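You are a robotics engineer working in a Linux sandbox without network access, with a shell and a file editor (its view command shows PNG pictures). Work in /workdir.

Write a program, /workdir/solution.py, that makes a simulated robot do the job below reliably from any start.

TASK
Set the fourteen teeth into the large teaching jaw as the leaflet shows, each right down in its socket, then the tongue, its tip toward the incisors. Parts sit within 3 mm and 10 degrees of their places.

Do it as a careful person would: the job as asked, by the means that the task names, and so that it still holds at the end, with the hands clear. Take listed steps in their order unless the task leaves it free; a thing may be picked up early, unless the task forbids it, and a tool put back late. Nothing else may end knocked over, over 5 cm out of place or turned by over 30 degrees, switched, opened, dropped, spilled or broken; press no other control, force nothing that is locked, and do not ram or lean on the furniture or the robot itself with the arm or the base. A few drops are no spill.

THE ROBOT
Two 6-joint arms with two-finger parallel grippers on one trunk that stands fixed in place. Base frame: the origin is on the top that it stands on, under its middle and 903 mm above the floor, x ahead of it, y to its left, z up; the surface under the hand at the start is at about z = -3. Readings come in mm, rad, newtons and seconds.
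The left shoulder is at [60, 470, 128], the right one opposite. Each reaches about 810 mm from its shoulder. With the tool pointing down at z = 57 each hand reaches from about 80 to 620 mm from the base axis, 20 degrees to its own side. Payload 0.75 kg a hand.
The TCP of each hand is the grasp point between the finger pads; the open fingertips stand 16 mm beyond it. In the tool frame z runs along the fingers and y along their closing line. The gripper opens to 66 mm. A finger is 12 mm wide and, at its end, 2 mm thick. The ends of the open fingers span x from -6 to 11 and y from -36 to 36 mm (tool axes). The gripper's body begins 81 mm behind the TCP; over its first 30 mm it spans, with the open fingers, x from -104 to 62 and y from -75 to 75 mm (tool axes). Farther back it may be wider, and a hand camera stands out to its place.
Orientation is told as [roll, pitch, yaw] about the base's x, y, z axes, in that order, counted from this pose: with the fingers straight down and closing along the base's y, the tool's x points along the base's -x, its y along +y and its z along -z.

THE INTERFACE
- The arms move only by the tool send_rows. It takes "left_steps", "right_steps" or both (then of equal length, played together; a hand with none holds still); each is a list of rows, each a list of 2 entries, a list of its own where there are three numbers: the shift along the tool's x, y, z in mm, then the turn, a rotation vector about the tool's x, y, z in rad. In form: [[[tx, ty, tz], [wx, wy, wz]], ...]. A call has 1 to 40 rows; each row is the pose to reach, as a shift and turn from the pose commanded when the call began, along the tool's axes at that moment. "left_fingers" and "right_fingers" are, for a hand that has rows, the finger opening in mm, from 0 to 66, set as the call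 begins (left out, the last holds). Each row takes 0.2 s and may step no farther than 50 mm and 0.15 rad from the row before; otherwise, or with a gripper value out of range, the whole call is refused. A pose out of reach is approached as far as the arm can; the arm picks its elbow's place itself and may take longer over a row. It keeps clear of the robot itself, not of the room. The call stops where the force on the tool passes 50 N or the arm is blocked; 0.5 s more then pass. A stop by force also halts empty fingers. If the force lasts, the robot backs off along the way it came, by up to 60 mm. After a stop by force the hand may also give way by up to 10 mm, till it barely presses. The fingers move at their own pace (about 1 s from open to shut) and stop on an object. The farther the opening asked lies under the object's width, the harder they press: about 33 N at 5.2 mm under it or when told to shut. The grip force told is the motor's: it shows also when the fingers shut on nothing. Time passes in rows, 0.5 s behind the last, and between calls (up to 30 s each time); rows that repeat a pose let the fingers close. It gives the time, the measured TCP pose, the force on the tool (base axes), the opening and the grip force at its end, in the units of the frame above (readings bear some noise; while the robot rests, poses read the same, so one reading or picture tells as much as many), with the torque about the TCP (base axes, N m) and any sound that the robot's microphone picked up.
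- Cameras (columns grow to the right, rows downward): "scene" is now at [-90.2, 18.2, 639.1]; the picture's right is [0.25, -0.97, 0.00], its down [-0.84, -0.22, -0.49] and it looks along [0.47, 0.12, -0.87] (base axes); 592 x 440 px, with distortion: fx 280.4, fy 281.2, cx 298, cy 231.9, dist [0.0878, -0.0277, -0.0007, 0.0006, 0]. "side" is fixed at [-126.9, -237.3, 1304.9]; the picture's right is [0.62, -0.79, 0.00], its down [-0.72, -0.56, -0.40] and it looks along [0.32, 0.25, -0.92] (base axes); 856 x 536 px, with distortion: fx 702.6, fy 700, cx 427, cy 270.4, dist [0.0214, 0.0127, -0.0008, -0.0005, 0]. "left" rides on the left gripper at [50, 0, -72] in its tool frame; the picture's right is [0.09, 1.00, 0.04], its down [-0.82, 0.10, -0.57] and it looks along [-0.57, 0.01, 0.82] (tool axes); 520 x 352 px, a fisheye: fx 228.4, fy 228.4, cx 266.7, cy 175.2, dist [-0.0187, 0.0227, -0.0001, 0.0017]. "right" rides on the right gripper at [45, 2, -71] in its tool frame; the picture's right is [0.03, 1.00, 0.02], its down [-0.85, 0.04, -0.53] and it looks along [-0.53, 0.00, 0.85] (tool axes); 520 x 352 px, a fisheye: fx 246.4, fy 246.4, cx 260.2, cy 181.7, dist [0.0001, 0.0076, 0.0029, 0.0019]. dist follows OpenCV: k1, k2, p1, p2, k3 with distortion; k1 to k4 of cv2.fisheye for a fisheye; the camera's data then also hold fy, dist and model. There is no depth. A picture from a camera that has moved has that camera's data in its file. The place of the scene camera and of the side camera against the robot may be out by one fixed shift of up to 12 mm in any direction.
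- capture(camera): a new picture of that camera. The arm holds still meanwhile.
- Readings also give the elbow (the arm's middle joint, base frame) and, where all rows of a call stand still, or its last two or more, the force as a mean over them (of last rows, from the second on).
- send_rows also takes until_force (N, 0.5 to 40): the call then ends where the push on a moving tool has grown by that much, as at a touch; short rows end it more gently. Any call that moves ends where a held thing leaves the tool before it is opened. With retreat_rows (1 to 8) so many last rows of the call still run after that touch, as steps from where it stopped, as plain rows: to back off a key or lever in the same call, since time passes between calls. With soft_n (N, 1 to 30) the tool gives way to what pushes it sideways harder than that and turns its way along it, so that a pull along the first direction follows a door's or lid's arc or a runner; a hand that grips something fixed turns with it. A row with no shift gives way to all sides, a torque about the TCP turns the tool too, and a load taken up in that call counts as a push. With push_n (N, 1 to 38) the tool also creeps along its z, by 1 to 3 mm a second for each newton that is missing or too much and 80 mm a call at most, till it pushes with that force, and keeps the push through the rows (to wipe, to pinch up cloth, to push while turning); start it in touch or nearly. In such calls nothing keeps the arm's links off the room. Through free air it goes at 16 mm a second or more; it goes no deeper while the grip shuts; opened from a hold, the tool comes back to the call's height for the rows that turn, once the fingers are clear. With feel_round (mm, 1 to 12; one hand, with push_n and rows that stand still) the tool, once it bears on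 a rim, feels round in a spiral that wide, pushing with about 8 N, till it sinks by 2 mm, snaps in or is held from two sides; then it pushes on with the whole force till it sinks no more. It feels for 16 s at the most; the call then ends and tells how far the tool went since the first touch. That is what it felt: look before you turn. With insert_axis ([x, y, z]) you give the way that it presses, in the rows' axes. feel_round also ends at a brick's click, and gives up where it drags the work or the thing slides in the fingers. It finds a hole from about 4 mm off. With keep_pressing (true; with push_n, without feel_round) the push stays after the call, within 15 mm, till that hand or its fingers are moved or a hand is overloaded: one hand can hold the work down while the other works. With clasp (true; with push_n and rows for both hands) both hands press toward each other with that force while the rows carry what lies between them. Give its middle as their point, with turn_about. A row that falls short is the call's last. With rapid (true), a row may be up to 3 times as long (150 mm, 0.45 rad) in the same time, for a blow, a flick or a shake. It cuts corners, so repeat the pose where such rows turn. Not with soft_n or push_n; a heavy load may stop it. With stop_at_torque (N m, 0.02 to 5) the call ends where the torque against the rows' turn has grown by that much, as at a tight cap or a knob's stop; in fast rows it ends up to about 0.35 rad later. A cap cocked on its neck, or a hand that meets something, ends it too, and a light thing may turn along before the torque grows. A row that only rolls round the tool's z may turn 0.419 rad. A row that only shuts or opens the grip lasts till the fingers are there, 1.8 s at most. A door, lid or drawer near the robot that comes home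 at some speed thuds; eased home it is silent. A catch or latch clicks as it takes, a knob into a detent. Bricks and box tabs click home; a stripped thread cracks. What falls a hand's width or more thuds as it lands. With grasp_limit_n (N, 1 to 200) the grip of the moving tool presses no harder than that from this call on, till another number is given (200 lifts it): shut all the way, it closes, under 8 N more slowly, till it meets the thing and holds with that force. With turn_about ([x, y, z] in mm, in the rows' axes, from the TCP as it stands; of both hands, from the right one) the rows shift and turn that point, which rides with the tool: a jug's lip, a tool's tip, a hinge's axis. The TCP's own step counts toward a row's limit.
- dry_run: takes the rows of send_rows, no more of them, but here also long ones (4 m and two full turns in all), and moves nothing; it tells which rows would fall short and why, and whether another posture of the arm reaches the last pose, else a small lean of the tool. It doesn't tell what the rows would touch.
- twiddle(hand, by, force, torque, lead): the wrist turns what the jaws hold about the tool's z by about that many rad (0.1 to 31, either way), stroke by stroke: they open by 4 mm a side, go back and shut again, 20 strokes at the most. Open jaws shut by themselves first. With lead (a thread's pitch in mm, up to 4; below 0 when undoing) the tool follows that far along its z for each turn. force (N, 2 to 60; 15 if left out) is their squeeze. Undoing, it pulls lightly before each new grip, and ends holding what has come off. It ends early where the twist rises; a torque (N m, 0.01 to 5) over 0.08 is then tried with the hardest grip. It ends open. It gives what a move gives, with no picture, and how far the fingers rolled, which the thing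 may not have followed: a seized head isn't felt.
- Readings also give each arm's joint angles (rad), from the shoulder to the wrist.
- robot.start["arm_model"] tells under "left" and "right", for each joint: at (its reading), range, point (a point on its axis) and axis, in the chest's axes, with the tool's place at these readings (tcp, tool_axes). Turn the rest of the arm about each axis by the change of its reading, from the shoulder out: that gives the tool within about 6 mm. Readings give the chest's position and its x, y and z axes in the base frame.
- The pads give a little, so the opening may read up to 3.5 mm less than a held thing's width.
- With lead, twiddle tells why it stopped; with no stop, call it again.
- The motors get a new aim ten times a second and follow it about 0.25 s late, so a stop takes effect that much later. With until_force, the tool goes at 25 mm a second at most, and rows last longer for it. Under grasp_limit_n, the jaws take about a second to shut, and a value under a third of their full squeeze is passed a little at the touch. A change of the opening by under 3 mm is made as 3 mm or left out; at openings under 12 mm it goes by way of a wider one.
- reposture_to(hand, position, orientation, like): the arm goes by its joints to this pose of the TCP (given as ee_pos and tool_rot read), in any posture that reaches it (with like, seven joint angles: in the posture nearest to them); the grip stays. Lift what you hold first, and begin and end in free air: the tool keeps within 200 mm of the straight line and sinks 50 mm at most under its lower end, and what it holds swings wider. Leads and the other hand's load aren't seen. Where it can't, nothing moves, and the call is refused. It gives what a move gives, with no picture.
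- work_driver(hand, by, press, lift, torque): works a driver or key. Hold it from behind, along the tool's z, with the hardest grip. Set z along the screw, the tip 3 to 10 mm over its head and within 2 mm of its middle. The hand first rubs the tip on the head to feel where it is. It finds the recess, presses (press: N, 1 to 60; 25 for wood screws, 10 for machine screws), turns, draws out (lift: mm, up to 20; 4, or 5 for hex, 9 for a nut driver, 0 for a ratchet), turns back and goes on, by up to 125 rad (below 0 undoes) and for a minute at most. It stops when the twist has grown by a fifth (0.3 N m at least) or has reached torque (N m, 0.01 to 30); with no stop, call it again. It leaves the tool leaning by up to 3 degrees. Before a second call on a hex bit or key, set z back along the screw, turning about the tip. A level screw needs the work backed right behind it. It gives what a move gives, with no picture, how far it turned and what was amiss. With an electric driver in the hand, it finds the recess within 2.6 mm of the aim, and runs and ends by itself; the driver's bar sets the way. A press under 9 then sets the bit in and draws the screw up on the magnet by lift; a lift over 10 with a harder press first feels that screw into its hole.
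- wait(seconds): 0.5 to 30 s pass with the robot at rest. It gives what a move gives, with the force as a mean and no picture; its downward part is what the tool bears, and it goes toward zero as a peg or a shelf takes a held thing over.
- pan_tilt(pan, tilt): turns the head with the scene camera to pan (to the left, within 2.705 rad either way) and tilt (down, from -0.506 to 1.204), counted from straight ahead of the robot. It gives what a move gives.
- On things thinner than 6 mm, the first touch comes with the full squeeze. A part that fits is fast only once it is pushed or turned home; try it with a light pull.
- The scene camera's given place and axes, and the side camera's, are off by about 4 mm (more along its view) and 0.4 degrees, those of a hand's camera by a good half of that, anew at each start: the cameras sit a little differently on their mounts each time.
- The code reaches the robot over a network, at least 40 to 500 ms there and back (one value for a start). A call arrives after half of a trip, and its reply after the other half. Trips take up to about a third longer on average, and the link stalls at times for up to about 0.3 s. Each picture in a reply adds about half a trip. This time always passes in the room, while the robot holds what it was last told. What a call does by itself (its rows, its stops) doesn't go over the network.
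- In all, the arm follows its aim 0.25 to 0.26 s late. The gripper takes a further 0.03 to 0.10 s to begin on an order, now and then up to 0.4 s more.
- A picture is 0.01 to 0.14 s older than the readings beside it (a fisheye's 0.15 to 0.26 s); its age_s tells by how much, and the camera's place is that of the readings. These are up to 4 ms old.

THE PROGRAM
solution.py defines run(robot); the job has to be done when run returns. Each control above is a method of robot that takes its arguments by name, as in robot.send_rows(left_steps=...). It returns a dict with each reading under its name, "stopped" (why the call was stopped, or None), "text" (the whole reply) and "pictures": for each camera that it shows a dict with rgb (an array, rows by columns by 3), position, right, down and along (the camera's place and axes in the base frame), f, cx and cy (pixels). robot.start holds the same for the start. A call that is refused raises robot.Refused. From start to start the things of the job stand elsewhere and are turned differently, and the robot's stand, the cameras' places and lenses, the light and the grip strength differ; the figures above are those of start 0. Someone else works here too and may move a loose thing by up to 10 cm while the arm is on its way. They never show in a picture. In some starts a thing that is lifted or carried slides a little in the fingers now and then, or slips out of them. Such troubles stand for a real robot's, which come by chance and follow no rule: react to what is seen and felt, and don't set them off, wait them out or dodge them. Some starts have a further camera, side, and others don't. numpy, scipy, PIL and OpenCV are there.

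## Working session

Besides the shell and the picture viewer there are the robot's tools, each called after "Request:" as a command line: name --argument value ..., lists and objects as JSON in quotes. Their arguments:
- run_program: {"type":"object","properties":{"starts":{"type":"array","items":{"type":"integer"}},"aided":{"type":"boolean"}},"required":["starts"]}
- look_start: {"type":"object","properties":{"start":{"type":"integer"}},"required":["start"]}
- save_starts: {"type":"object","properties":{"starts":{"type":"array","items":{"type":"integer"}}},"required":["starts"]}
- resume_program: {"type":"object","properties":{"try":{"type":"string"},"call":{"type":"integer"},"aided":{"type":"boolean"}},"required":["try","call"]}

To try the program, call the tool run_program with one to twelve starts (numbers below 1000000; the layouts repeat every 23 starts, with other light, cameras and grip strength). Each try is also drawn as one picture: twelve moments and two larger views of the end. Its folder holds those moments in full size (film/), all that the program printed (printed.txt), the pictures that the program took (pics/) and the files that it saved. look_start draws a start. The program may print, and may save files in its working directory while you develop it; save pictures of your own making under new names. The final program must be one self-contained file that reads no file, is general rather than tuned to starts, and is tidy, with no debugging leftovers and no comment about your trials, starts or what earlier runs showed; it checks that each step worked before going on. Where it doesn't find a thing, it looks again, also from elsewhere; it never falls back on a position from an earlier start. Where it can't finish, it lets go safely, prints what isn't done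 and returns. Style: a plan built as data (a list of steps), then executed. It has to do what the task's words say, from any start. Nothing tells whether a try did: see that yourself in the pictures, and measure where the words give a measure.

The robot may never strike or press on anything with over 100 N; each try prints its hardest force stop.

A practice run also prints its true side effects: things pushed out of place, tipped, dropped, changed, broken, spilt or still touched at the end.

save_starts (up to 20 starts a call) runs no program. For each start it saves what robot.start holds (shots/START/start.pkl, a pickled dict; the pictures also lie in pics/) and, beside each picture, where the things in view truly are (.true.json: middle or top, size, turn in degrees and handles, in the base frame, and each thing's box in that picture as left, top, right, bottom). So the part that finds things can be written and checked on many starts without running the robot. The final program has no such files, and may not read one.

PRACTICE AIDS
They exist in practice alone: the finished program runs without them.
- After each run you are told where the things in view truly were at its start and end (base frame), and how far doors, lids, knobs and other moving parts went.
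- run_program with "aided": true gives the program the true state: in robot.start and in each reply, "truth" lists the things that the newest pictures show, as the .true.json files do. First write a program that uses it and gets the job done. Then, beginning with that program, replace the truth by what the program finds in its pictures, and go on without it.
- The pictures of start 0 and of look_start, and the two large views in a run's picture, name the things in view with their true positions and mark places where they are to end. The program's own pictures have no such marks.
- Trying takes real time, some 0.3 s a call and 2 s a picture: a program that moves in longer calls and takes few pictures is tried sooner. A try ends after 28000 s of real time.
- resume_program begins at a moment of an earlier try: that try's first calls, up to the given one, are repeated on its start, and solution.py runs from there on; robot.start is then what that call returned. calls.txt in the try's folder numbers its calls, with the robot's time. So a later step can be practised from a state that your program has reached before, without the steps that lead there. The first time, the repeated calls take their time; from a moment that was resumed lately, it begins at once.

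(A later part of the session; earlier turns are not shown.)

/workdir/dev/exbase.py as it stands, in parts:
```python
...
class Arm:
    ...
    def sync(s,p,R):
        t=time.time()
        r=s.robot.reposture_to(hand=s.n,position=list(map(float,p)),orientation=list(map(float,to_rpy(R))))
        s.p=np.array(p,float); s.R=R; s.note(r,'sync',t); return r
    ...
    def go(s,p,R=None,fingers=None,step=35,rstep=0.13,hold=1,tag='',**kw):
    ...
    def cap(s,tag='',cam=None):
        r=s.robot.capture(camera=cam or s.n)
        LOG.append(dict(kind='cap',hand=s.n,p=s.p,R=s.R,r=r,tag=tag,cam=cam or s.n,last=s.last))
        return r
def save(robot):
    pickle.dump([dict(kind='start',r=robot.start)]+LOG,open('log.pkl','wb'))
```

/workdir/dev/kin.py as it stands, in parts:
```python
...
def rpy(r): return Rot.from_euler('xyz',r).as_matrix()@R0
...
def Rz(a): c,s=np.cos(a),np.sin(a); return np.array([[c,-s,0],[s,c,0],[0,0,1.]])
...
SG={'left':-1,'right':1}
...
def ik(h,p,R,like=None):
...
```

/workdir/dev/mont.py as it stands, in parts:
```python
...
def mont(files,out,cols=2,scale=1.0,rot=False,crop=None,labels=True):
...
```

```bash
cd /workdir; sed -e 's/right cmd.*err/err/; s/w 65.*None//' runs/005_start15/printed.txt | head -125
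```

```text
still err [-0.3  0.5  0. ] dq [ 0.6  0.8 -0.9  1.9  1.4 -0.2] F [-1.9, -0.4, -0.7]  t 1.1 0.8 
sync err [-2.9 -2.6 -8.6] dq [  0.4   3.1  24.1   2.   -3.3 -10.7] F [-2.4, -4.6, -2.2]  t 2.4 1.0 
still err [-2.4 -2.1 -8.6] dq [ 0.2  5.8 20.   2.  -1.9 -8.9] F [-4.7, -4.5, -2.6]  t 3.5 0.8 
still err [-2.4 -2.1 -8.6] dq [ 0.2  5.8 20.   2.  -1.9 -8.9] F [-3.8, -5.0, -2.2]  t 6.5 1.9 
j0 4 err [-0.8 -3.  -8.3] dq [-3.7  6.1 18.6  2.  -2.1 -3.8] F [-2.7, -5.2, -2.3]  t 7.4 1.1 
j0 4 err [-0.1 -3.3 -8.3] dq [-5.4  6.8 17.6  2.1 -1.8  0.5] F [-2.3, -4.6, -1.0]  t 8.3 0.6 
j0 4 err [ 0.1 -3.2 -8.6] dq [-5.   9.9 13.8  1.   1.8 -0.2] F [-4.0, -5.5, -2.5]  t 9.2 0.6 
j0 4 err [ 0.5 -3.  -8.6] dq [-5.7  9.7 14.1  1.5 -0.5  0.2] F [-1.7, -2.1, -0.7]  t 10.2 0.6 
j0 4 err [ 1.  -2.8 -8.6] dq [-5.8  9.6 14.2  0.6 -2.6  0.1] F [-1.8, -1.6, -0.9]  t 11.1 0.6 
j0 4 err [-0.1 -2.8 -8.4] dq [-3.3  9.5 13.8 -0.5  0.9  1.5] F [-2.1, -4.2, -2.1]  t 12.0 0.6 
j0 -4 err [-1.5 -1.5 -8.3] dq [ 0.8  9.8 13.  -0.5  1.4  1.6] F [-3.2, -3.3, -1.9]  t 12.9 1.0 
j0 -4 err [-2.9 -0.2 -8.3] dq [ 4.9 10.6 11.7 -0.5  1.9  1.7] F [-2.0, -2.4, -0.1]  t 13.8 0.6 
j0 -4 err [-3.2  0.6 -8.4] dq [ 6.1 10.1 12.8  0.6 -1.7 -0. ] F [-0.2, -1.2, -0.6]  t 14.8 0.6 
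j0 -4 err [-2.5  0.3 -8.5] dq [ 4.4 10.6 12.3  0.6 -1.7  0.3] F [-0.3, -0.4, -0.2]  t 15.7 0.6 
j0 -4 err [-3.7  0.3 -8.6] dq [ 6.7 10.6 12.8  0.2  1.5 -0.4] F [-3.2, -2.5, -1.3]  t 16.6 0.6 
j0 -4 err [-3.6  0.3 -8.5] dq [ 6.8 10.2 13.1 -0.6  1.  -0.3] F [-1.0, -2.4, -0.6]  t 17.5 0.6 
j0 -4 err [-2.9  0.4 -8.5] dq [ 5.4 10.4 12.8 -0.  -1.1  1.3] F [-1.1, -1.5, -0.5]  t 18.5 0.8 
j0 -4 err [-3.8  1.1 -8.3] dq [ 8.6 11.6 10.3 -1.3  1.7  0.4] F [-1.1, -0.9, 0.0]  t 19.6 0.7 
j0 -4 err [-2.6  0.8 -8. ] dq [ 6.2 10.3 11.1 -1.7 -2.1  1.1] F [-1.5, -1.3, -0.6]  t 20.5 0.6 
j0 -4 err [-3.6  1.6 -8.3] dq [ 8.9 11.2 10.8 -1.6 -1.2  1.8] F [-1.9, -2.4, -1.5]  t 21.4 0.6 
j0 -4 err [-3.3  1.  -8.4] dq [ 8.  10.5 12.2 -2.2 -1.2  0.8] F [-0.8, -0.6, 0.1]  t 22.4 0.6 
j0 -4 err [-3.3  0.8 -8.2] dq [ 7.9 10.5 11.6 -2.9  0.2  0.7] F [-2.7, -2.3, -1.5]  t 23.3 0.6 
j0 4 err [-1.9 -0.4 -8.2] dq [ 3.9 10.5 11.6 -2.9  0.2  0.7] F [-1.9, -1.7, -0.4]  t 24.2 0.8 
j0 4 err [ 0.5 -0.4 -8.3] dq [-0.3 11.8  9.8 -2.8 -5.7  0.6] F [1.7, 2.9, 1.5]  t 25.1 0.6 
j0 4 err [ 1.9 -1.5 -8.3] dq [-4.1 12.1  9.3 -2.8 -5.6  0.8] F [2.0, 1.4, 0.8]  t 26.1 0.6 
j0 4 err [ 1.8 -2.3 -8.5] dq [-7.6 11.3 11.3  3.1 -4.4  0.3] F [0.0, -0.6, 0.1]  t 27.0 0.6 
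j0 4 err [ 1.5 -2.  -8.4] dq [-6.1 10.2 12.6  1.6 -5.9  0.8] F [0.3, -1.0, 0.3]  t 27.9 0.6 
j0 4 err [ 0.8 -1.5 -8.4] dq [-3.6 11.2 11.1  0.3 -3.9  1.3] F [0.0, -0.8, 0.6]  t 28.8 0.6 
j1 4 err [ 0.5 -1.7 -6.6] dq [-3.4  6.9 11.5  0.3 -4.   1.5] F [-0.3, -2.6, -0.4]  t 29.7 0.8 
j1 4 err [-0.3 -2.  -7.4] dq [-3.6  9.7 10.1  2.8  1.8 -0.8] F [-4.2, -4.6, -2.0]  t 30.7 0.6 
j1 4 err [-0.2 -1.9 -6.4] dq [-3.5  7.  11.   2.8 -0.4 -0.7] F [-2.5, -4.2, -0.8]  t 31.6 0.5 
j1 4 err [ 0.4 -1.6 -4.8] dq [-4.   3.2 11.2  2.4 -5.1 -0.2] F [0.7, 0.7, 1.5]  t 32.5 0.6 
j1 4 err [-0.5 -2.5 -7.4] dq [-3.   9.3 10.8  0.5  3.1 -0.5] F [-3.0, -4.3, -0.1]  t 33.4 0.6 
j1 4 err [-0.6 -2.6 -6.5] dq [-3.   7.8 10.1  0.8  4.2 -0.5] F [-2.1, -2.7, 0.1]  t 34.4 0.6 
j1 -4 err [-0.8 -2.7 -8.2] dq [-2.7 11.9  9.7  0.3  6.7 -0.3] F [-4.8, -6.2, -2.1]  t 35.3 0.8 
j1 -4 err [ -0.6  -2.5 -10. ] dq [-2.7 15.9  9.7  0.3  6.7 -0.3] F [-1.8, -2.0, -1.8]  t 36.2 0.6 
j1 -4 err [  0.1  -1.3 -12. ] dq [-3.4 20.  10.   3.3  1.  -0.9] F [-0.8, -0.1, -0.8]  t 37.1 0.6 
j1 -4 err [  0.2  -1.5 -13.8] dq [-3.4 24.   9.7  2.   2.8 -0.9] F [0.8, -0.2, -1.2]  t 38.1 0.6 
j1 -4 err [  0.9  -1.3 -15.7] dq [-3.6 28.3  9.6  0.5  1.4 -1.1] F [0.9, -0.1, -1.6]  t 39.0 0.6 
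j1 -4 err [  1.   -1.4 -17.2] dq [-3.9 31.1 10.4  0.5  1.8 -1.3] F [1.8, 2.1, -1.0]  t 39.9 0.6 
j1 -4 err [  1.3  -0.9 -17.9] dq [-3.1 32.5 10.7 -0.6 -0.7  1.5] F [2.0, 1.5, -1.1]  t 40.8 0.9 
j1 -4 err [  1.3  -0.9 -17.5] dq [-3.3 31.2 11.3 -0.4 -1.1  0.4] F [2.8, 3.4, -0.5]  t 41.8 0.6 
j1 -4 err [  1.   -1.2 -18.6] dq [-3.  34.2 10.6 -0.9  2.8  1.7] F [1.2, 0.3, -1.6]  t 42.7 0.6 
j1 -4 err [  1.7  -0.3 -17.1] dq [-3.2 31.  10.  -0.  -3.   1.7] F [3.4, 4.4, -0.3]  t 43.6 0.6 
j1 -4 err [  1.8  -0.2 -18.9] dq [-3.4 36.3  8.   0.2  0.5  1.4] F [2.3, 2.5, 0.1]  t 44.5 0.6 
j1 -4 err [  1.3  -0.8 -18.4] dq [-3.  34.8  8.8 -0.7  3.2  1.9] F [2.6, 3.1, -0.5]  t 45.6 0.6 
j1 4 err [  1.4  -0.6 -14.6] dq [-3.5 25.6  9.9  0.6 -2.1  1.5] F [1.0, 0.9, -0.6]  t 46.5 0.8 
j1 4 err [  0.8  -1.6 -12.9] dq [-3.3 21.9  9.9 -0.4  2.1  1.6] F [-0.3, -0.3, -0.5]  t 47.4 0.6 
j1 4 err [  1.2  -0.8 -10.8] dq [-3.3 16.8 10.7  0.3 -4.9  1.7] F [1.4, 2.1, 1.3]  t 48.4 0.6 
j1 4 err [ 0.7 -1.5 -9. ] dq [-3.6 12.8 10.8  0.6 -2.2  1.4] F [-1.3, -1.0, 0.2]  t 49.3 0.6 
j1 4 err [ 0.9 -1.2 -7.2] dq [-2.3  9.  10.5 -1.9 -5.3  2.6] F [-0.5, 1.0, 1.7]  t 50.2 0.6 
j1 4 err [-0.1 -2.1 -6.9] dq [-2.9  7.2 12.1  0.3 -0.9 -0. ] F [-2.0, -2.1, -0.1]  t 51.1 0.6 
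j2 4 err [ 0.5 -1.4 -5.7] dq [-3.   7.8  7.3  0.3 -0.6 -0. ] F [-0.3, -0.8, 1.1]  t 52.0 0.8 
j2 4 err [ 0.2 -1.  -5.7] dq [-2.5 11.1  2.4  1.8  4.6  1.3] F [-1.6, -3.3, -1.1]  t 53.0 0.6 
j2 4 err [ 1.  -0.  -4.7] dq [-3.3 11.2 -1.2  3.7  1.8  0.6] F [0.7, 1.2, 1.4]  t 53.9 0.6 
j2 4 err [ 1.8 -0.3 -5.6] dq [-3.  11.3  1.8 -1.1 -2.7 -0.2] F [1.7, 1.2, 1.3]  t 54.8 0.6 
j2 4 err [ 0.9 -0.5 -6.5] dq [-2.7 11.9  4.   1.2 -1.2  1. ] F [2.2, 1.6, 1.5]  t 55.8 0.6 
j2 4 err [ 1.2 -0.3 -7.1] dq [-3.  10.3  8.1  1.2 -7.7  0.7] F [1.6, 1.7, 1.1]  t 56.7 0.6 
j2 -4 err [ 0.4 -1.2 -8.2] dq [-3.  10.8 11.3  1.4 -4.7 -0.3] F [-1.1, -1.0, -1.0]  t 57.6 0.9 
j2 -4 err [-0.6 -2.4 -9.3] dq [-3.2 11.1 14.7  1.8 -0.1  0.4] F [-2.5, -4.7, -0.6]  t 58.5 0.6 
j2 -4 err [-0.7 -3.  -9.5] dq [-3.4 10.4 16.3  0.9  0.9  0.2] F [-2.4, -4.4, -2.0]  t 59.5 0.6 
j2 -4 err [-0.6 -2.5 -8.8] dq [-3.  11.3 12.6  1.1  2.8 -0.3] F [-3.3, -5.6, -3.0]  t 60.4 0.6 
j2 -4 err [-0.9 -2.8 -9.7] dq [-2.9 12.6 13.5  1.1  4.5 -0.2] F [-3.5, -5.0, -2.1]  t 61.3 2.5 
j2 -4 err [-0.  -1.5 -9.8] dq [-3.  12.3 14.1  2.1 -3.9  0.8] F [-0.1, -0.4, -0.7]  t 62.2 0.6 
j2 -4 err [-0.9 -2.1 -9.6] dq [-3.1 12.3 13.4  3.7  2.   0.9] F [-3.5, -5.3, -1.9]  t 63.1 0.9 
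j2 -4 err [-0.9 -2.5 -9.7] dq [-3.5 12.  14.2  3.4  2.8  0.5] F [-4.2, -5.0, -2.7]  t 64.1 0.6 
j2 -4 err [ 0.5 -2.  -9.5] dq [-4.1 11.5 14.3  0.9 -3.9 -0.1] F [0.7, 0.7, -0.3]  t 65.0 0.6 
j2 -4 err [  0.1  -2.6 -10.3] dq [-3.  11.4 17.1 -1.9 -2.3  1. ] F [-2.8, -4.6, -3.2]  t 65.9 0.6 
j2 -4 err [ -0.8  -2.8 -11.1] dq [-2.4 12.6 17.9 -0.3  0.9  0.5] F [-3.5, -3.5, -2.8]  t 66.8 0.6 
j2 -4 err [-0.2 -2.4 -9.6] dq [-2.6 13.1 11.8 -1.   3.5  0.4] F [-1.9, -2.5, -0.9]  t 68.0 0.7 
j2 4 err [ 1.  -0.9 -8.2] dq [-2.8 11.9  9.2 -0.3 -3.9  1.2] F [0.7, 0.0, 0.3]  t 68.9 0.8 
j2 4 err [ 1.5 -0.3 -9.1] dq [ -2.8  11.8  12.4  -0.3 -11.    1.2] F [2.9, 3.6, 1.8]  t 69.8 0.6 
j2 4 err [-0.2 -1.6 -8.1] dq [-2.3 11.  10.3  0.9  0.5  0.7] F [-2.5, -3.3, -1.3]  t 70.8 0.6 
j2 4 err [ 0.4 -0.8 -6.9] dq [-2.2 11.8  5.   0.9  1.   0.8] F [-1.1, -0.4, 0.4]  t 71.7 0.6 
j2 4 err [ 1.3  0.1 -7. ] dq [-2.1 12.1  5.   0.  -5.3  0.9] F [1.6, 1.8, 1.9]  t 72.6 0.6 
j2 4 err [ 1.5 -0.6 -6.8] dq [-2.4 12.   4.5 -2.2 -2.8  1.5] F [2.0, 2.2, 1.5]  t 73.5 0.6 
j3 4 err [ 2.  -1.4 -7. ] dq [-2.8 11.6  5.8 -5.9 -2.7  0.1] F [1.4, 1.6, 1.3]  t 74.4 0.9 
j3 4 err [ 0.7 -1.4 -7. ] dq [-2.8 10.5  7.6 -0.8 -0.3  0.4] F [-1.5, -2.8, -0.6]  t 75.4 0.6 
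j3 4 err [ 1.4 -1.7 -7.2] dq [-2.4 11.9  5.8 -5.2  0.4  1.9] F [-1.8, -1.8, -0.3]  t 76.3 0.6 
j3 4 err [ 1.7 -2.1 -6.8] dq [-2.8 11.6  5.1 -6.8  1.6  0.7] F [-1.0, -1.9, -0.1]  t 77.2 0.6 
j3 4 err [ 1.4 -2.2 -7.1] dq [-2.6 12.6  4.3 -6.7  4.   2.2] F [-1.5, -2.9, -0.6]  t 78.1 0.6 
j3 4 err [ 2.3 -1.3 -7.1] dq [-2.6 11.3  6.5 -7.  -4.5  0.3] F [1.4, 1.2, 0.9]  t 79.1 0.6 
j3 -4 err [ 0.8 -0.2 -7.1] dq [-3.4 10.9  7.1  3.8 -5.1 -0.4] F [1.5, 1.8, 0.9]  t 80.0 0.8 
j3 -4 err [-0.4 -0.5 -6.9] dq [-2.7 12.3  4.5  6.1  3.   1.2] F [-2.2, -2.7, -0.6]  t 80.9 0.6 
j3 -4 err [ 0.5  0.5 -6.9] dq [-2.5 12.1  4.6  5.6 -3.9  1.1] F [1.3, 1.4, 2.1]  t 81.8 0.6 
j3 -4 err [ 1.1 -0.2 -6.9] dq [-2.9 12.6  4.   1.7 -1.9  1.4] F [1.3, 0.0, 1.0]  t 82.8 0.6 
j3 -4 err [-0.2  0.7 -6.9] dq [-2.7 12.9  3.5  9.1 -1.   1.5] F [-0.1, 0.8, 1.0]  t 83.7 0.6 
j3 -4 err [-0.1 -0.2 -6.9] dq [-1.8 12.   4.8  3.8  0.6  2.2] F [0.4, 1.0, 0.4]  t 84.6 0.6 
j3 -4 err [ 0.4 -1.1 -6.9] dq [-2.7 11.9  5.   1.3  2.2  0.1] F [0.5, -1.5, 0.3]  t 85.5 0.9 
j3 -4 err [ 0.9 -0.6 -6.7] dq [-2.8 11.7  4.8  1.1 -1.5 -0.1] F [1.1, 0.7, 1.0]  t 86.5 0.6 
j3 -4 err [-0.2  0.5 -7.1] dq [-1.8 12.1  5.1  6.3 -2.   2. ] F [1.6, 2.2, 1.5]  t 87.4 0.6 
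j3 -4 err [-0.  -0.3 -7.2] dq [-2.4 12.   5.8  4.5 -0.3  0.3] F [-1.8, -1.6, -0.6]  t 88.3 0.6 
j3 -4 err [ 0.9  0.2 -7.2] dq [-3.1 12.5  4.8  4.3 -4.  -0.3] F [1.7, 1.0, 1.9]  t 89.2 0.6 
j3 -4 err [ 0.8 -0.8 -7.2] dq [-2.7 12.   5.9  0.6 -1.3  1. ] F [-0.2, -1.1, 0.1]  t 90.2 0.6 
j3 4 err [ 1.5 -1.2 -7.3] dq [-2.7 12.   6.1 -3.2 -1.9  1. ] F [1.2, 0.9, 1.2]  t 91.1 0.9 
j3 4 err [ 1.4 -1.3 -7.2] dq [-2.7 11.5  6.7 -3.4 -2.1  1. ] F [1.5, 1.8, 1.7]  t 92.0 0.6 
j3 4 err [ 1.6 -1.4 -7.2] dq [-3.2 12.7  4.7 -3.5  0.1  0.4] F [-0.4, -1.9, -0.1]  t 92.9 0.6 
j3 4 err [ 1.5 -1.7 -7.2] dq [-1.8 11.6  6.7 -7.2 -1.1  1.9] F [-1.0, -0.8, 0.9]  t 93.9 0.6 
j3 4 err [ 1.8 -1.9 -7.3] dq [-2.7 11.9  6.4 -6.7 -0.6  1. ] F [-0.9, -1.4, -0.5]  t 94.8 0.6 
j3 4 err [ 1.5 -1.6 -7.1] dq [-2.1 12.6  4.7 -6.1  1.1  1.7] F [-0.6, -2.1, 0.6]  t 95.7 0.6 
j4 4 err [ 0.7 -1.3 -7.4] dq [-2.6 11.6  7.2 -1.  -0.5  1.3] F [-1.8, -1.2, 0.7]  t 96.6 0.9 
j4 4 err [ 0.4 -1.1 -7.4] dq [-2.3 12.7  5.7 -0.1  1.8  1.4] F [-1.8, -2.0, 0.1]  t 97.6 0.6 
j4 4 err [ 1.2 -0.2 -8. ] dq [-2.4 13.3  6.7  0.2 -4.9  1.3] F [1.5, 2.5, 1.4]  t 98.5 0.6 
j4 4 err [ 0.5 -0.5 -7.9] dq [-2.3 12.7  7.5  1.9 -2.7  1.1] F [-1.0, 0.6, 0.0]  t 99.4 0.6 
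j4 4 err [ 0.9 -1.  -7.8] dq [-2.2 11.9  8.3 -1.6 -3.2  2. ] F [-2.0, -2.4, -1.4]  t 100.3 0.6 
j4 4 err [ 0.  -1.7 -7.8] dq [-2.6 11.5  9.5  0.3  1.3  1.2] F [-3.1, -3.9, -1.0]  t 101.3 0.6 
j4 -4 err [-0.7 -2.5 -8.1] dq [-2.4 12.6  8.7  0.2  7.5  1.5] F [-3.7, -5.4, -1.4]  t 102.2 0.9 
j4 -4 err [-0.2 -1.6 -8.5] dq [-2.7 13.7  8.3  1.9  3.4  1.5] F [-1.7, -1.4, 0.7]  t 103.1 0.6 
j4 -4 err [-0.8 -2.3 -8.5] dq [-3.2 13.9  7.9  3.1  8.7  1.2] F [-3.5, -3.7, -1.4]  t 104.0 0.7 
j4 -4 err [ 0.8 -0.8 -8.5] dq [-2.5 12.4  9.8 -0.4 -4.8  1.3] F [1.5, 1.1, 2.3]  t 105.0 0.6 
j4 -4 err [ 0.6 -1.4 -8.5] dq [-2.3 12.7  9.2 -1.5 -1.4  1.5] F [0.9, -0.2, -0.2]  t 105.9 0.6 
j4 -4 err [ 0.4 -1.6 -8.6] dq [-2.4 13.8  7.8 -1.3  1.9  1.5] F [-0.8, -1.4, -0.3]  t 106.8 0.6 
j4 -4 err [ 0.2 -1.9 -8.5] dq [-2.5 13.5  7.8 -1.2  3.8  1.4] F [-0.7, -1.4, 0.3]  t 107.8 1.0 
j4 -4 err [ 0.3 -2.1 -8.6] dq [-3.2 15.1  5.8 -0.4  6.5 -0.2] F [-1.6, -2.5, -1.2]  t 108.7 0.6 
j4 -4 err [-0.4 -2.3 -8.8] dq [-2.5 14.1  7.6 -0.2  7.3  1.5] F [-2.6, -3.5, -0.7]  t 109.6 0.6 
j4 -4 err [-0.4 -1.6 -8.7] dq [-2.  13.9  7.5  0.9  4.8  1. ] F [-1.3, -0.8, 0.4]  t 110.5 0.6 
j4 -4 err [-1.2 -2.5 -8.8] dq [-2.5 14.1  7.2  2.1 11.4  1.5] F [-3.1, -5.2, -1.9]  t 111.5 0.6 
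j4 -4 err [-1.1 -2.4 -8.7] dq [-2.8 12.7  9.2  3.3  8.1  1.1] F [-1.9, -3.3, -1.2]  t 112.4 0.6 
j4 4 err [-0.2 -1.4 -8.7] dq [-2.5 12.7  9.1  2.   1.7  1.4] F [-0.5, -0.4, 0.0]  t 113.3 0.6 
j4 4 err [ 0.8 -0.3 -8.8] dq [-2.7 12.4 10.2  2.  -7.1  1.3] F [2.7, 2.9, 2.3]  t 114.2 0.8 
j4 4 err [ 1.  -0.9 -8.9] dq [-2.5 14.1  7.9 -1.2 -2.9  0.5] F [0.4, -0.5, -0.1]  t 115.2 0.6 
j4 4 err [ 0.4 -1.1 -8.8] dq [-2.3 12.8  9.9  0.4 -2.5  0.7] F [-0.5, -1.2, 0.8]  t 116.1 0.6 
j4 4 err [ 1.3 -0.  -8.8] dq [-2.5 14.1  7.9  0.7 -7.   0.5] F [1.8, 1.1, 0.5]  t 117.0 0.6 
j4 4 err [ 0.4 -0.5 -8.7] dq [-2.2 14.1  7.7  1.9 -2.1  0.7] F [-1.5, -1.4, -0.1]  t 117.9 0.6 
j5 4 err [ 0.1 -1.  -8.7] dq [-1.9 14.2  7.6  0.7  0.9 -7. ] F [-1.5, -1.9, -0.6]  t 118.9 0.6 
```

```bash
cd /workdir; cat > dev/ex3.py <<'E'
def ok(h,p,R):
    q=ik(h,np.array(p,float),R)
    return q is not None and q[2]>0.45 and abs(q[5])<2.95 and q[4]<2.1 and q[4]>0.3 and q[1]<1.15 and abs(q[3])<2.5
def low(p,R):
    pts=np.array([[x,y,z] for x in(-104,62) for y in(-75,75) for z in (-81,-111)]+[[0,36,16],[0,-36,16],[65,0,-65]])
    P=pts@R.T+p
    return P[:,2].min(), (P[:,0]-0.36*P[:,2]).max()
def run(robot):
    T=robot.start['truth']
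    A={h:Arm(robot,h) for h in('right','left')}
    try:
        for h,a in A.items():
            s=SG[h]
            a.sync([330,-300*s,230],rpy([0,0,0]))
        for h,a in A.items():
            s=SG[h]
            ys=(-330,-250,-170,-100,-30) if h=='right' else (200,120,40,-30)
            for i,y in enumerate(ys):
                for x,z,pt,yaw in [(300,130,0.3,0),(380,120,0.45,0.3),(330,210,0.4,-0.3),(260,110,0,0.2)][::1 if i%2 else -1]:
                    R=rpy([0,pt,yaw])
                    if ok(h,[x,y,z],R): a.go([x,y,z],R); a.cap('grid')
            a.go([330,-200*s,180],rpy([0,0,0]))
            sel=[(209,-72),(263,-262),(299,-363),(398,-394),(470,-357),(365,-99),(316,-263)] if h=='right' else [(216,97),(271,68),(316,111),(337,164)]
            for k,c in enumerate(sel):
                c=np.array(c,float)
                yaws=np.radians(np.arange(-180,180,30))
                vs=[]
                for j,yaw in enumerate(yaws):
                    tilt=(0.0,-0.35,0.25)[j%3]
                    R=Rz(yaw)@rpy([0,tilt,0])
                    ray=R@np.array([-0.42,0,0.9]); cam=R@np.array([47,0,-71])
                    for d in range(110,260,5):
                        p=np.array([*c,40])-ray*d-cam
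                        if low(p,R)[0]>90: break
                    if ok(h,p,R) and low(p,R)[1]<510: vs.append((ik(h,p,R)[5],p,R))
                vs.sort(key=lambda v:v[0]*(1 if k%2 else -1))
                a.go(a.p+[0,0,0]); 
                for i,(_,p,R) in enumerate(vs):
                    if i==0: a.go(p+[0,0,20] if ok(h,p+[0,0,20],R) else p,R)
                    a.go(p,R); a.cap(f'orbit {k}')
            a.go([330,-330*s,230],rpy([0,0,0]))
    finally:
        save(robot)
E
cat dev/kin.py dev/exbase.py dev/ex3.py > solution.py
```

```text
(no output)
```

Request:
run_program --starts '[15]' --aided true

```text
start 15: the program ran to its end; ended at 408 s after 329 calls; force stops 0; side effects: none; picture: runs/006_start15/film.png
truly, at the start (base frame, mm): large incisor middle [271.0, 68.0, 31.0], turned 40.0 degrees; large incisor middle [316.0, -263.0, 30.0], turned 171.0 degrees; large canine middle [337.0, 164.0, 32.0], turned -177.0 degrees; large premolar middle [398.0, -394.0, 20.0], turned -82.0 degrees; large premolar middle [498.0, 116.0, 20.0], turned -73.0 degrees; large molar middle [325.0, -302.0, 25.0], turned 174.0 degrees; large molar middle [209.0, -72.0, 17.0], turned 69.0 degrees; large incisor middle [299.0, -363.0, 27.0], turned 178.0 degrees; large incisor middle [381.0, 125.0, 27.0], turned -73.0 degrees; large canine middle [263.0, -262.0, 35.0], turned 131.0 degrees; large premolar middle [216.0, 97.0, 20.0], turned 148.0 degrees; large premolar middle [202.0, -234.0, -1.0], turned -26.0 degrees; large molar middle [452.0, 63.0, 30.0], turned 108.0 degrees; large molar middle [316.0, 111.0, 25.0], turned 157.0 degrees; model tongue middle [470.0, -357.0, 21.0], turned 78.0 degrees; rumpled scrub top middle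 [365.0, 383.0, 35.0], its own corners (two of the hem, then the upper outer ends) [[371.0, 289.0, -5.0], [346.0, 394.0, -7.0], [492.0, 299.0, 4.0], [303.0, 315.0, -7.0]], the middle of its top edge [400.0, 492.0, -4.0], 12% lying open
truly, at the end (base frame, mm): large incisor middle [271.0, 68.0, 31.0], turned 40.0 degrees; large incisor middle [316.0, -263.0, 30.0], turned 171.0 degrees; large canine middle [337.0, 164.0, 32.0], turned -177.0 degrees; large premolar middle [398.0, -394.0, 20.0], turned -82.0 degrees; large premolar middle [498.0, 116.0, 20.0], turned -73.0 degrees; large molar middle [325.0, -302.0, 25.0], turned 174.0 degrees; large molar middle [209.0, -72.0, 17.0], turned 69.0 degrees; large incisor middle [299.0, -363.0, 27.0], turned 178.0 degrees; large incisor middle [381.0, 125.0, 27.0], turned -73.0 degrees; large canine middle [263.0, -262.0, 35.0], turned 131.0 degrees; large premolar middle [216.0, 97.0, 20.0], turned 148.0 degrees; large premolar middle [202.0, -234.0, -1.0], turned -26.0 degrees; large molar middle [452.0, 63.0, 30.0], turned 108.0 degrees; large molar middle [316.0, 111.0, 25.0], turned 157.0 degrees; model tongue middle [470.0, -357.0, 21.0], turned 78.0 degrees; rumpled scrub top middle [365.0, 383.0, 35.0], its own corners (two of the hem, then the upper outer ends) [[371.0, 289.0, -5.0], [346.0, 394.0, -7.0], [492.0, 299.0, 4.0], [303.0, 315.0, -7.0]], the middle of its top edge [400.0, 492.0, -4.0], 12% lying open
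 -1.6  7.7] F [-3.9, 5.1, -0.8] w 65.9 0.0 None t 364.8 1.3 
 left cmd [315.8 110.7 106. ] err [-2.6  4.3 -7.1] dq [-1.2  4.4 19.   3.3 -2.1 10.6] F [-2.7, 3.8, -0.6] w 65.9 0.1 None t 367.1 1.2 
 left cmd [357.2 134.8 105.2] err [-2.8  2.7 -7.5] dq [ 3.3  6.3 15.2 -9.2 -4.3  9. ] F [-4.1, 4.2, -0.3] w 65.9 0.0 None t 369.8 1.4 
 left cmd [334.1 111.  108.5] err [ -0.7   1.3 -14.4] dq [-2.8 29.6  3.7  5.4 -1.9  7. ] F [5.0, -4.8, -0.8] w 65.9 0.0 None t 372.0 1.3 
 left cmd [315.7 111.2 106. ] err [ -0.5   2.8 -12. ] dq [-2.1 23.7  4.7 -0.8  2.6  6.3] F [3.9, -4.3, -0.7] w 65.9 0.1 None t 374.3 1.3 
 left cmd [315.7 111.2 106. ] err [ -0.7   2.7 -12. ] dq [-1.5 23.   5.8 -1.1  1.1  5.2] F [1.9, -3.7, -1.1] w 65.9 0.1 None t 375.7 0.7 
 left cmd [336.7 164.2 126. ] err [ -0.8   0.  -10.8] dq [ 2.  24.3  2.6 -1.5 -1.9  5. ] F [3.8, -4.6, -0.5] w 65.9 0.0 None t 377.0 0.8 
 left cmd [336.7 164.2 106. ] err [-1.8 -0.2 -2.3] dq [ 2.5  5.4 -0.9  3.5  6.2 -4.1] F [0.4, -0.4, 1.7] w 65.9 0.0 None t 378.2 0.7 
 left cmd [355.1 164.  108.5] err [-4.1  2.6 -6.9] dq [ 2.6  4.9 17.1  0.2 -2.2 -8.1] F [-4.1, 3.6, -1.0] w 65.9 0.1 None t 380.4 1.3 
 left cmd [378.2 187.8 105.2] err [-3.2  3.  -6.6] dq [-0.1  6.5 14.2 -4.2  0.2 -7.7] F [-5.3, 3.6, -1.4] w 65.9 0.0 None t 382.7 1.2 
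 left cmd [336.8 163.7 106. ] err [-1.3  2.6 -7.1] dq [-2.7  7.1 14.7  3.  -9.  -4.8] F [0.6, 1.6, 0.1] w 65.9 0.0 None t 385.3 1.5 
 left cmd [337.  182.1 108.5] err [ -1.1  -0.1 -10.7] dq [ 5.8 27.3 -0.6 -7.8  1.1 -1.4] F [4.2, -4.2, -0.2] w 65.9 0.0 None t 387.6 1.2 
 left cmd [313.2 205.2 105.2] err [-2.5  0.4 -7.8] dq [ 4.6 18.7  1.7 -2.8  5.1 -2. ] F [3.4, -3.2, -0.2] w 65.9 0.0 None t 389.8 1.3 
 left cmd [337.3 163.8 106. ] err [-3.   3.1 -6.9] dq [ 0.1  7.5 15.6 -0.1 -1.3 -4.8] F [-5.1, 4.7, -1.6] w 65.9 0.2 None t 392.5 1.5 
 left cmd [318.9 164.  108.5] err [  0.2   1.8 -11.1] dq [-4.4 25.5  3.2  2.3 -1.9 -3.4] F [4.4, -4.0, -0.1] w 65.9 0.0 None t 394.7 1.3 
 left cmd [337.2 164.3 106. ] err [-2.  -0.2 -6.3] dq [ 4.8 17.  -3.2 -4.   8.  -1.1] F [2.3, -2.2, 0.0] w 65.9 0.0 None t 398.0 1.7 
 left cmd [295.8 140.2 105.2] err [-0.4  0.3 -2.7] dq [-3.2  3.9  1.9  8.4 -3.4 -4.4] F [0.2, -0.8, 1.7] w 65.9 0.0 None t 400.6 1.5 
 left cmd [337.  145.9 108.5] err [-4.1  2.6 -7.2] dq [ 4.1  9.5 11.2 -1.7  5.6 -4. ] F [-3.9, 4.2, 0.2] w 65.9 0.1 None t 403.7 2.0 
 left cmd [330. 330. 230.] err [-0.3 -1.  -8.4] dq [ 1.3 19.5  8.3  3.2 -0.1  3.1] F [0.6, -0.9, -2.1] w 65.9 0.0 None t 407.5 2.3
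```

```bash
cd /workdir; cat > dev/cam.py <<'E'
import numpy as np, cv2, pickle
from scipy.spatial.transform import Rotation as Rot
class Cam:
    def __init__(s,pic):
        s.rgb=pic['rgb']; s.p=np.array(pic['position'],float)
        s.R=Rot.from_matrix(np.array([pic['right'],pic['down'],pic['along']]).T).as_matrix()
        s.f=np.array([pic['f'],pic.get('fy',pic['f'])]); s.c=np.array([pic['cx'],pic['cy']]); s.k=np.array(pic['dist'],float); s.fish=pic['model']=='fisheye'
        s.p0=s.p.copy(); s.R0=s.R.copy()
    def pc(s,X):
        k=s.k
        if s.fish:
            r=np.hypot(X[...,0],X[...,1])+1e-9; t=np.arctan2(r,X[...,2]); t2=t*t
            g=t*(1+t2*(k[0]+t2*(k[1]+t2*(k[2]+t2*k[3]))))/r
            return X[...,:2]*g[...,None]*s.f+s.c
        x=X[...,0]/X[...,2]; y=X[...,1]/X[...,2]; r=x*x+y*y; g=1+r*(k[0]+r*(k[1]+r*k[4]))
        return np.stack([x*g+2*k[2]*x*y+k[3]*(r+2*x*x),y*g+k[2]*(r+2*y*y)+2*k[3]*x*y],-1)*s.f+s.c
    def proj(s,P): return s.pc((np.asarray(P,float)-s.p)@s.R)
    def rayc(s,uv):
        m=(np.asarray(uv,float)-s.c)/s.f; k=s.k
        if s.fish:
            d=np.hypot(m[...,0],m[...,1])+1e-9; t=d.copy()
            for _ in range(8):
                t2=t*t; t=t-(t*(1+t2*(k[0]+t2*(k[1]+t2*(k[2]+t2*k[3]))))-d)/(1+t2*(3*k[0]+t2*(5*k[1]+t2*(7*k[2]+t2*9*k[3]))))
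            return np.concatenate([m*(np.sin(t)/d)[...,None],np.cos(t)[...,None]],-1)
        x=m.copy()
        for _ in range(12):
            X=np.concatenate([x,np.ones_like(x[...,:1])],-1); x=x-((s.pc(X)-s.c)/s.f-m)
        X=np.concatenate([x,np.ones_like(x[...,:1])],-1); return X/np.linalg.norm(X,axis=-1,keepdims=True)
    def ray(s,uv): return s.rayc(uv)@s.R.T
    def onz(s,uv,z):
        d=s.ray(uv); return s.p+d*((z-s.p[2])/d[...,2])[...,None]
    def sample(s,P,interp=cv2.INTER_CUBIC):
        uv=s.proj(P).astype(np.float32); return cv2.remap(s.rgb,uv[...,0],uv[...,1],interp)
def caps(run):
    L=pickle.load(open(f'runs/{run}/log.pkl','rb')); out=[]
    for e in L:
        if e['kind']=='cap':
            c=Cam(e['r']['pictures'][e['cam']]); c.e=e; c.hand=e['cam']; c.tag=e['tag']; c.truth=e['r'].get('truth'); out.append(c)
    return out,L
E
cat > dev/t2.py <<'E'
import sys; sys.path.insert(0,'dev')
from cam import *; from mont import mont
C,L=caps('006_start15')
print(len(C)); print(C[3].truth); print(C[3].e['r']['text'][:300]); print(C[3].e['r']['pictures']['right'].keys())
print([(i,c.tag) for i,c in enumerate(C) if i==0 or c.tag!=C[i-1].tag])
mont([c.rgb[...,::-1] for c in C[:20]],'v/a.png',4,0.9)
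E
python3 dev/t2.py; ls runs/006_start15/pics | tail -4
```

```text
150
[{'name': 'large incisor', 'centre': [271.0, 68.0, 31.0], 'size': [16.0, 14.0, 55.0], 'yaw': 40.0, 'tilt': 0, 'foot_top_z': [3.0, 59.0]}, {'name': 'large incisor', 'centre': [316.0, -263.0, 30.0], 'size': [16.0, 14.0, 55.0], 'yaw': 171.0, 'tilt': 0, 'foot_top_z': [3.0, 58.0]}, {'name': 'large canine', 'centre': [337.0, 164.0, 32.0], 'size': [19.0, 16.0, 66.0], 'yaw': -177.0, 'tilt': 0, 'foot_top_z': [-1.0, 65.0]}, {'name': 'large premolar', 'centre': [398.0, -394.0, 20.0], 'size': [20.0, 22.0, 56.0], 'yaw': -82.0, 'tilt': 0, 'foot_top_z': [-8.0, 48.0]}, {'name': 'large premolar', 'centre': [498.0, 116.0, 20.0], 'size': [20.0, 22.0, 56.0], 'yaw': -73.0, 'tilt': 0, 'foot_top_z': [-8.0, 48.0]}, {'name': 'large molar', 'centre': [325.0, -302.0, 25.0], 'size': [31.0, 29.0, 51.0], 'yaw': 174.0, 'tilt': 0, 'foot_top_z': [-1.0, 50.0]}, {'name': 'large molar', 'centre': [209.0, -72.0, 17.0], 'size': [31.0, 29.0, 51.0], 'yaw': 69.0, 'tilt': 0, 'foot_top_z': [-8.0, 42.0]}, {'name': 'large incisor', 'centre': [299.0, -363.0, 27.0], 'size': [16.0, 14.0, 55.0], 'yaw': 178.0, 'tilt': 0, 'foot_top_z': [-1.0, 55.0]}, {'name': 'large incisor', 'centre': [381.0, 125.0, 27.0], 'size': [16.0, 14.0, 55.0], 'yaw': -73.0, 'tilt': 0, 'foot_top_z': [-1.0, 55.0]}, {'name': 'large canine', 'centre': [263.0, -262.0, 35.0], 'size': [19.0, 16.0, 66.0], 'yaw': 131.0, 'tilt': 0, 'foot_top_z': [2.0, 68.0]}, {'name': 'large premolar', 'centre': [216.0, 97.0, 20.0], 'size': [20.0, 22.0, 56.0], 'yaw': 148.0, 'tilt': 0, 'foot_top_z': [-8.0, 48.0]}, {'name': 'large premolar', 'centre': [202.0, -234.0, -1.0], 'size': [20.0, 22.0, 56.0], 'yaw': -26.0, 'tilt': 82, 'foot_top_z': [-15.0, 14.0]}, {'name': 'large molar', 'centre': [452.0, 63.0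, 30.0], 'size': [31.0, 29.0, 51.0], 'yaw': 108.0, 'tilt': 0, 'foot_top_z': [5.0, 55.0]}, {'name': 'large molar', 'centre': [316.0, 111.0, 25.0], 'size': [31.0, 29.0, 51.0], 'yaw': 157.0, 'tilt': 0, 'foot_top_z': [-1.0, 50.0]}, {'name': 'model tongue', 'centre': [470.0, -357.0, 21.0], 'size': [96.0, 51.0, 44.0], 'yaw': 78.0, 'tilt': 0, 'foot_top_z': [-1.0, 43.0]}, {'name': 'rumpled scrub top', 'centre': [365.0, 383.0, 35.0], 'corners': [[291.0, 294.0, -5.0], [511.0, 314.0, -1.0], [468.0, 465.0, -7.0], [291.0, 448.0, 53.0]], 'top_z': 136.0, 'own_corners': [[371.0, 289.0, -5.0], [346.0, 394.0, -7.0], [492.0, 299.0, 4.0], [303.0, 315.0, -7.0]], 'lies_open': 0.12, 'neck': [400.0, 492.0, -4.0]}]
taken
dict_keys(['position', 'right', 'down', 'along', 'f', 'cx', 'cy', 'fy', 'dist', 'model', 'age_s', 'rgb'])
[(0, 'grid'), (18, 'orbit 0'), (30, 'orbit 1'), (41, 'orbit 2'), (52, 'orbit 3'), (64, 'orbit 4'), (72, 'orbit 5'), (83, 'orbit 6'), (94, 'grid'), (106, 'orbit 0'), (117, 'orbit 1'), (128, 'orbit 2'), (139, 'orbit 3')]
366_left.json
366_left.png
369_left.json
369_left.png
```

View /workdir/v/a.png

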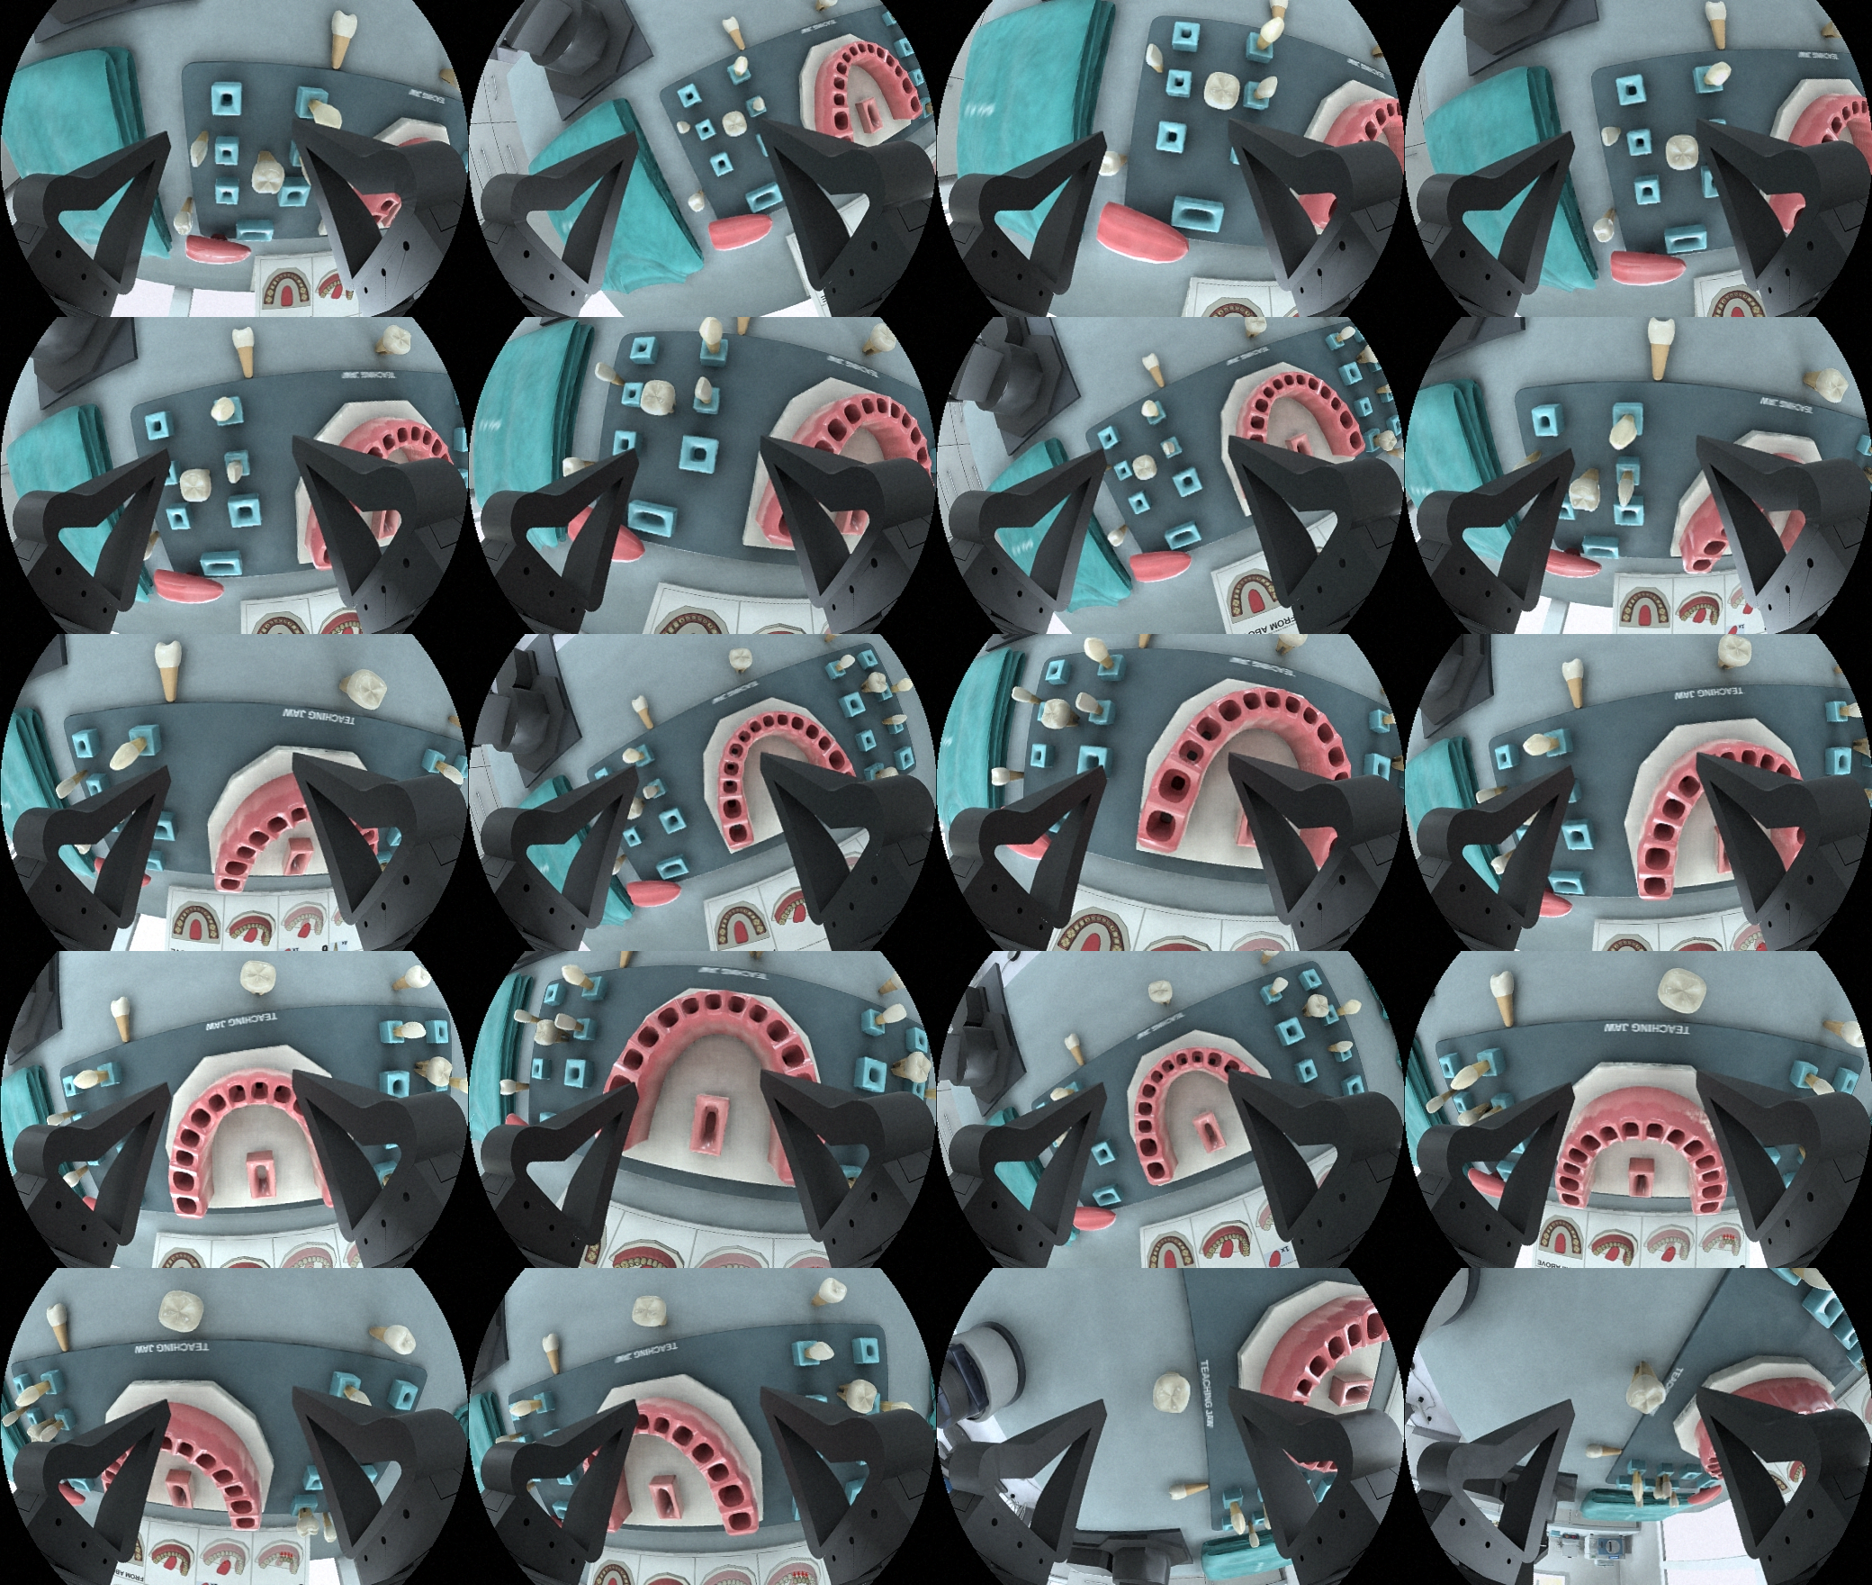

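```bash
cd /workdir; cat > dev/truth.py <<'E'
import json,glob,pickle,numpy as np
def truth(s):
    th={}
    for f in glob.glob(f'shots/{s}/pics/*.true.json'):
        for t in json.load(open(f))['things']:
            th[(t['name'],tuple(t.get('centre',[0,0,0])))]=t
    T=list(th.values())
    if s==15: T.append(dict(name='large teaching jaw',centre=[365,-99,28],yaw=-92,size=[215,185,57],tilt=0,foot_top_z=[-1,56]))
    return T
def start(s): return pickle.load(open(f'shots/{s}/start.pkl','rb'))
E
cat > dev/t3.py <<'E'
import sys; sys.path.insert(0,'dev')
from cam import *; from mont import mont; from truth import *; from kin import *
ims=[]
for s in (0,2,7,8,9,10,11,13,14,15,19,22):
    T=truth(s); J=[t for t in T if 'jaw' in t['name']][0]; sc=J['size'][0]/222
    c=Cam(start(s)['pictures']['side'])
    u,v=np.meshgrid(np.arange(-340,340,1.1),np.arange(-190,190,1.1))
    P=np.stack([u*sc,-v*sc,u*0],-1)@Rz(np.radians(J['yaw'])).T+[*J['centre'][:2],J['foot_top_z'][0]+10]
    im=c.sample(P)[...,::-1].copy(); cv2.putText(im,str(s),(3,14),0,0.5,(0,255,255),1); ims.append(im)
    print(s,sc,[(t['name'][6:9],*((np.array(t['centre'])-J['centre'])@Rz(np.radians(J['yaw']))/sc)[:2].round().astype(int).tolist()) for t in T if 'size' in t and t['tilt']==0 and t['foot_top_z'][0]>J['foot_top_z'][0]+1.5])
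mont(ims,'v/a.png',3,1)
E
python3 dev/t3.py
```

```text
0 1.018018018018018 [('inc', -171, -101), ('ton', 215, 85)]
2 0.9819819819819819 [('inc', 171, -48), ('can', -251, -37), ('mol', 170, 7), ('can', 170, -103)]
7 0.9864864864864865 [('inc', 170, -46), ('can', -251, -39), ('ton', 214, 86)]
8 1.0 [('inc', -170, -103), ('inc', 171, -45), ('mol', 170, 10), ('ton', 214, 88)]
9 0.963963963963964 [('inc', -170, -101), ('mol', 171, 9), ('inc', 252, -46), ('ton', 215, 86)]
10 1.0 [('inc', 170, -46), ('inc', 251, -46), ('can', 171, -101), ('ton', 214, 87)]
11 0.9819819819819819 [('can', 171, -100), ('ton', 214, 88)]
13 1.009009009009009 [('inc', -170, -103), ('inc', 170, -45), ('mol', 170, 11), ('can', 170, -100), ('mol', -171, 85), ('mol', -171, -40), ('ton', 214, 88)]
14 1.0045045045045045 [('can', -250, -41), ('pre', -171, 22), ('mol', 170, 11), ('inc', 250, -44), ('ton', 213, 88)]
15 0.9684684684684685 [('inc', -169, -103), ('inc', 171, -45), ('can', 172, -99), ('mol', -170, 84)]
19 0.990990990990991 [('can', -251, -39), ('inc', 250, -47), ('inc', -250, 23), ('can', 170, -102), ('ton', 214, 85)]
22 1.0135135135135136 [('mol', 170, 8), ('can', 169, -103), ('mol', -171, -38), ('ton', 214, 84)]
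```

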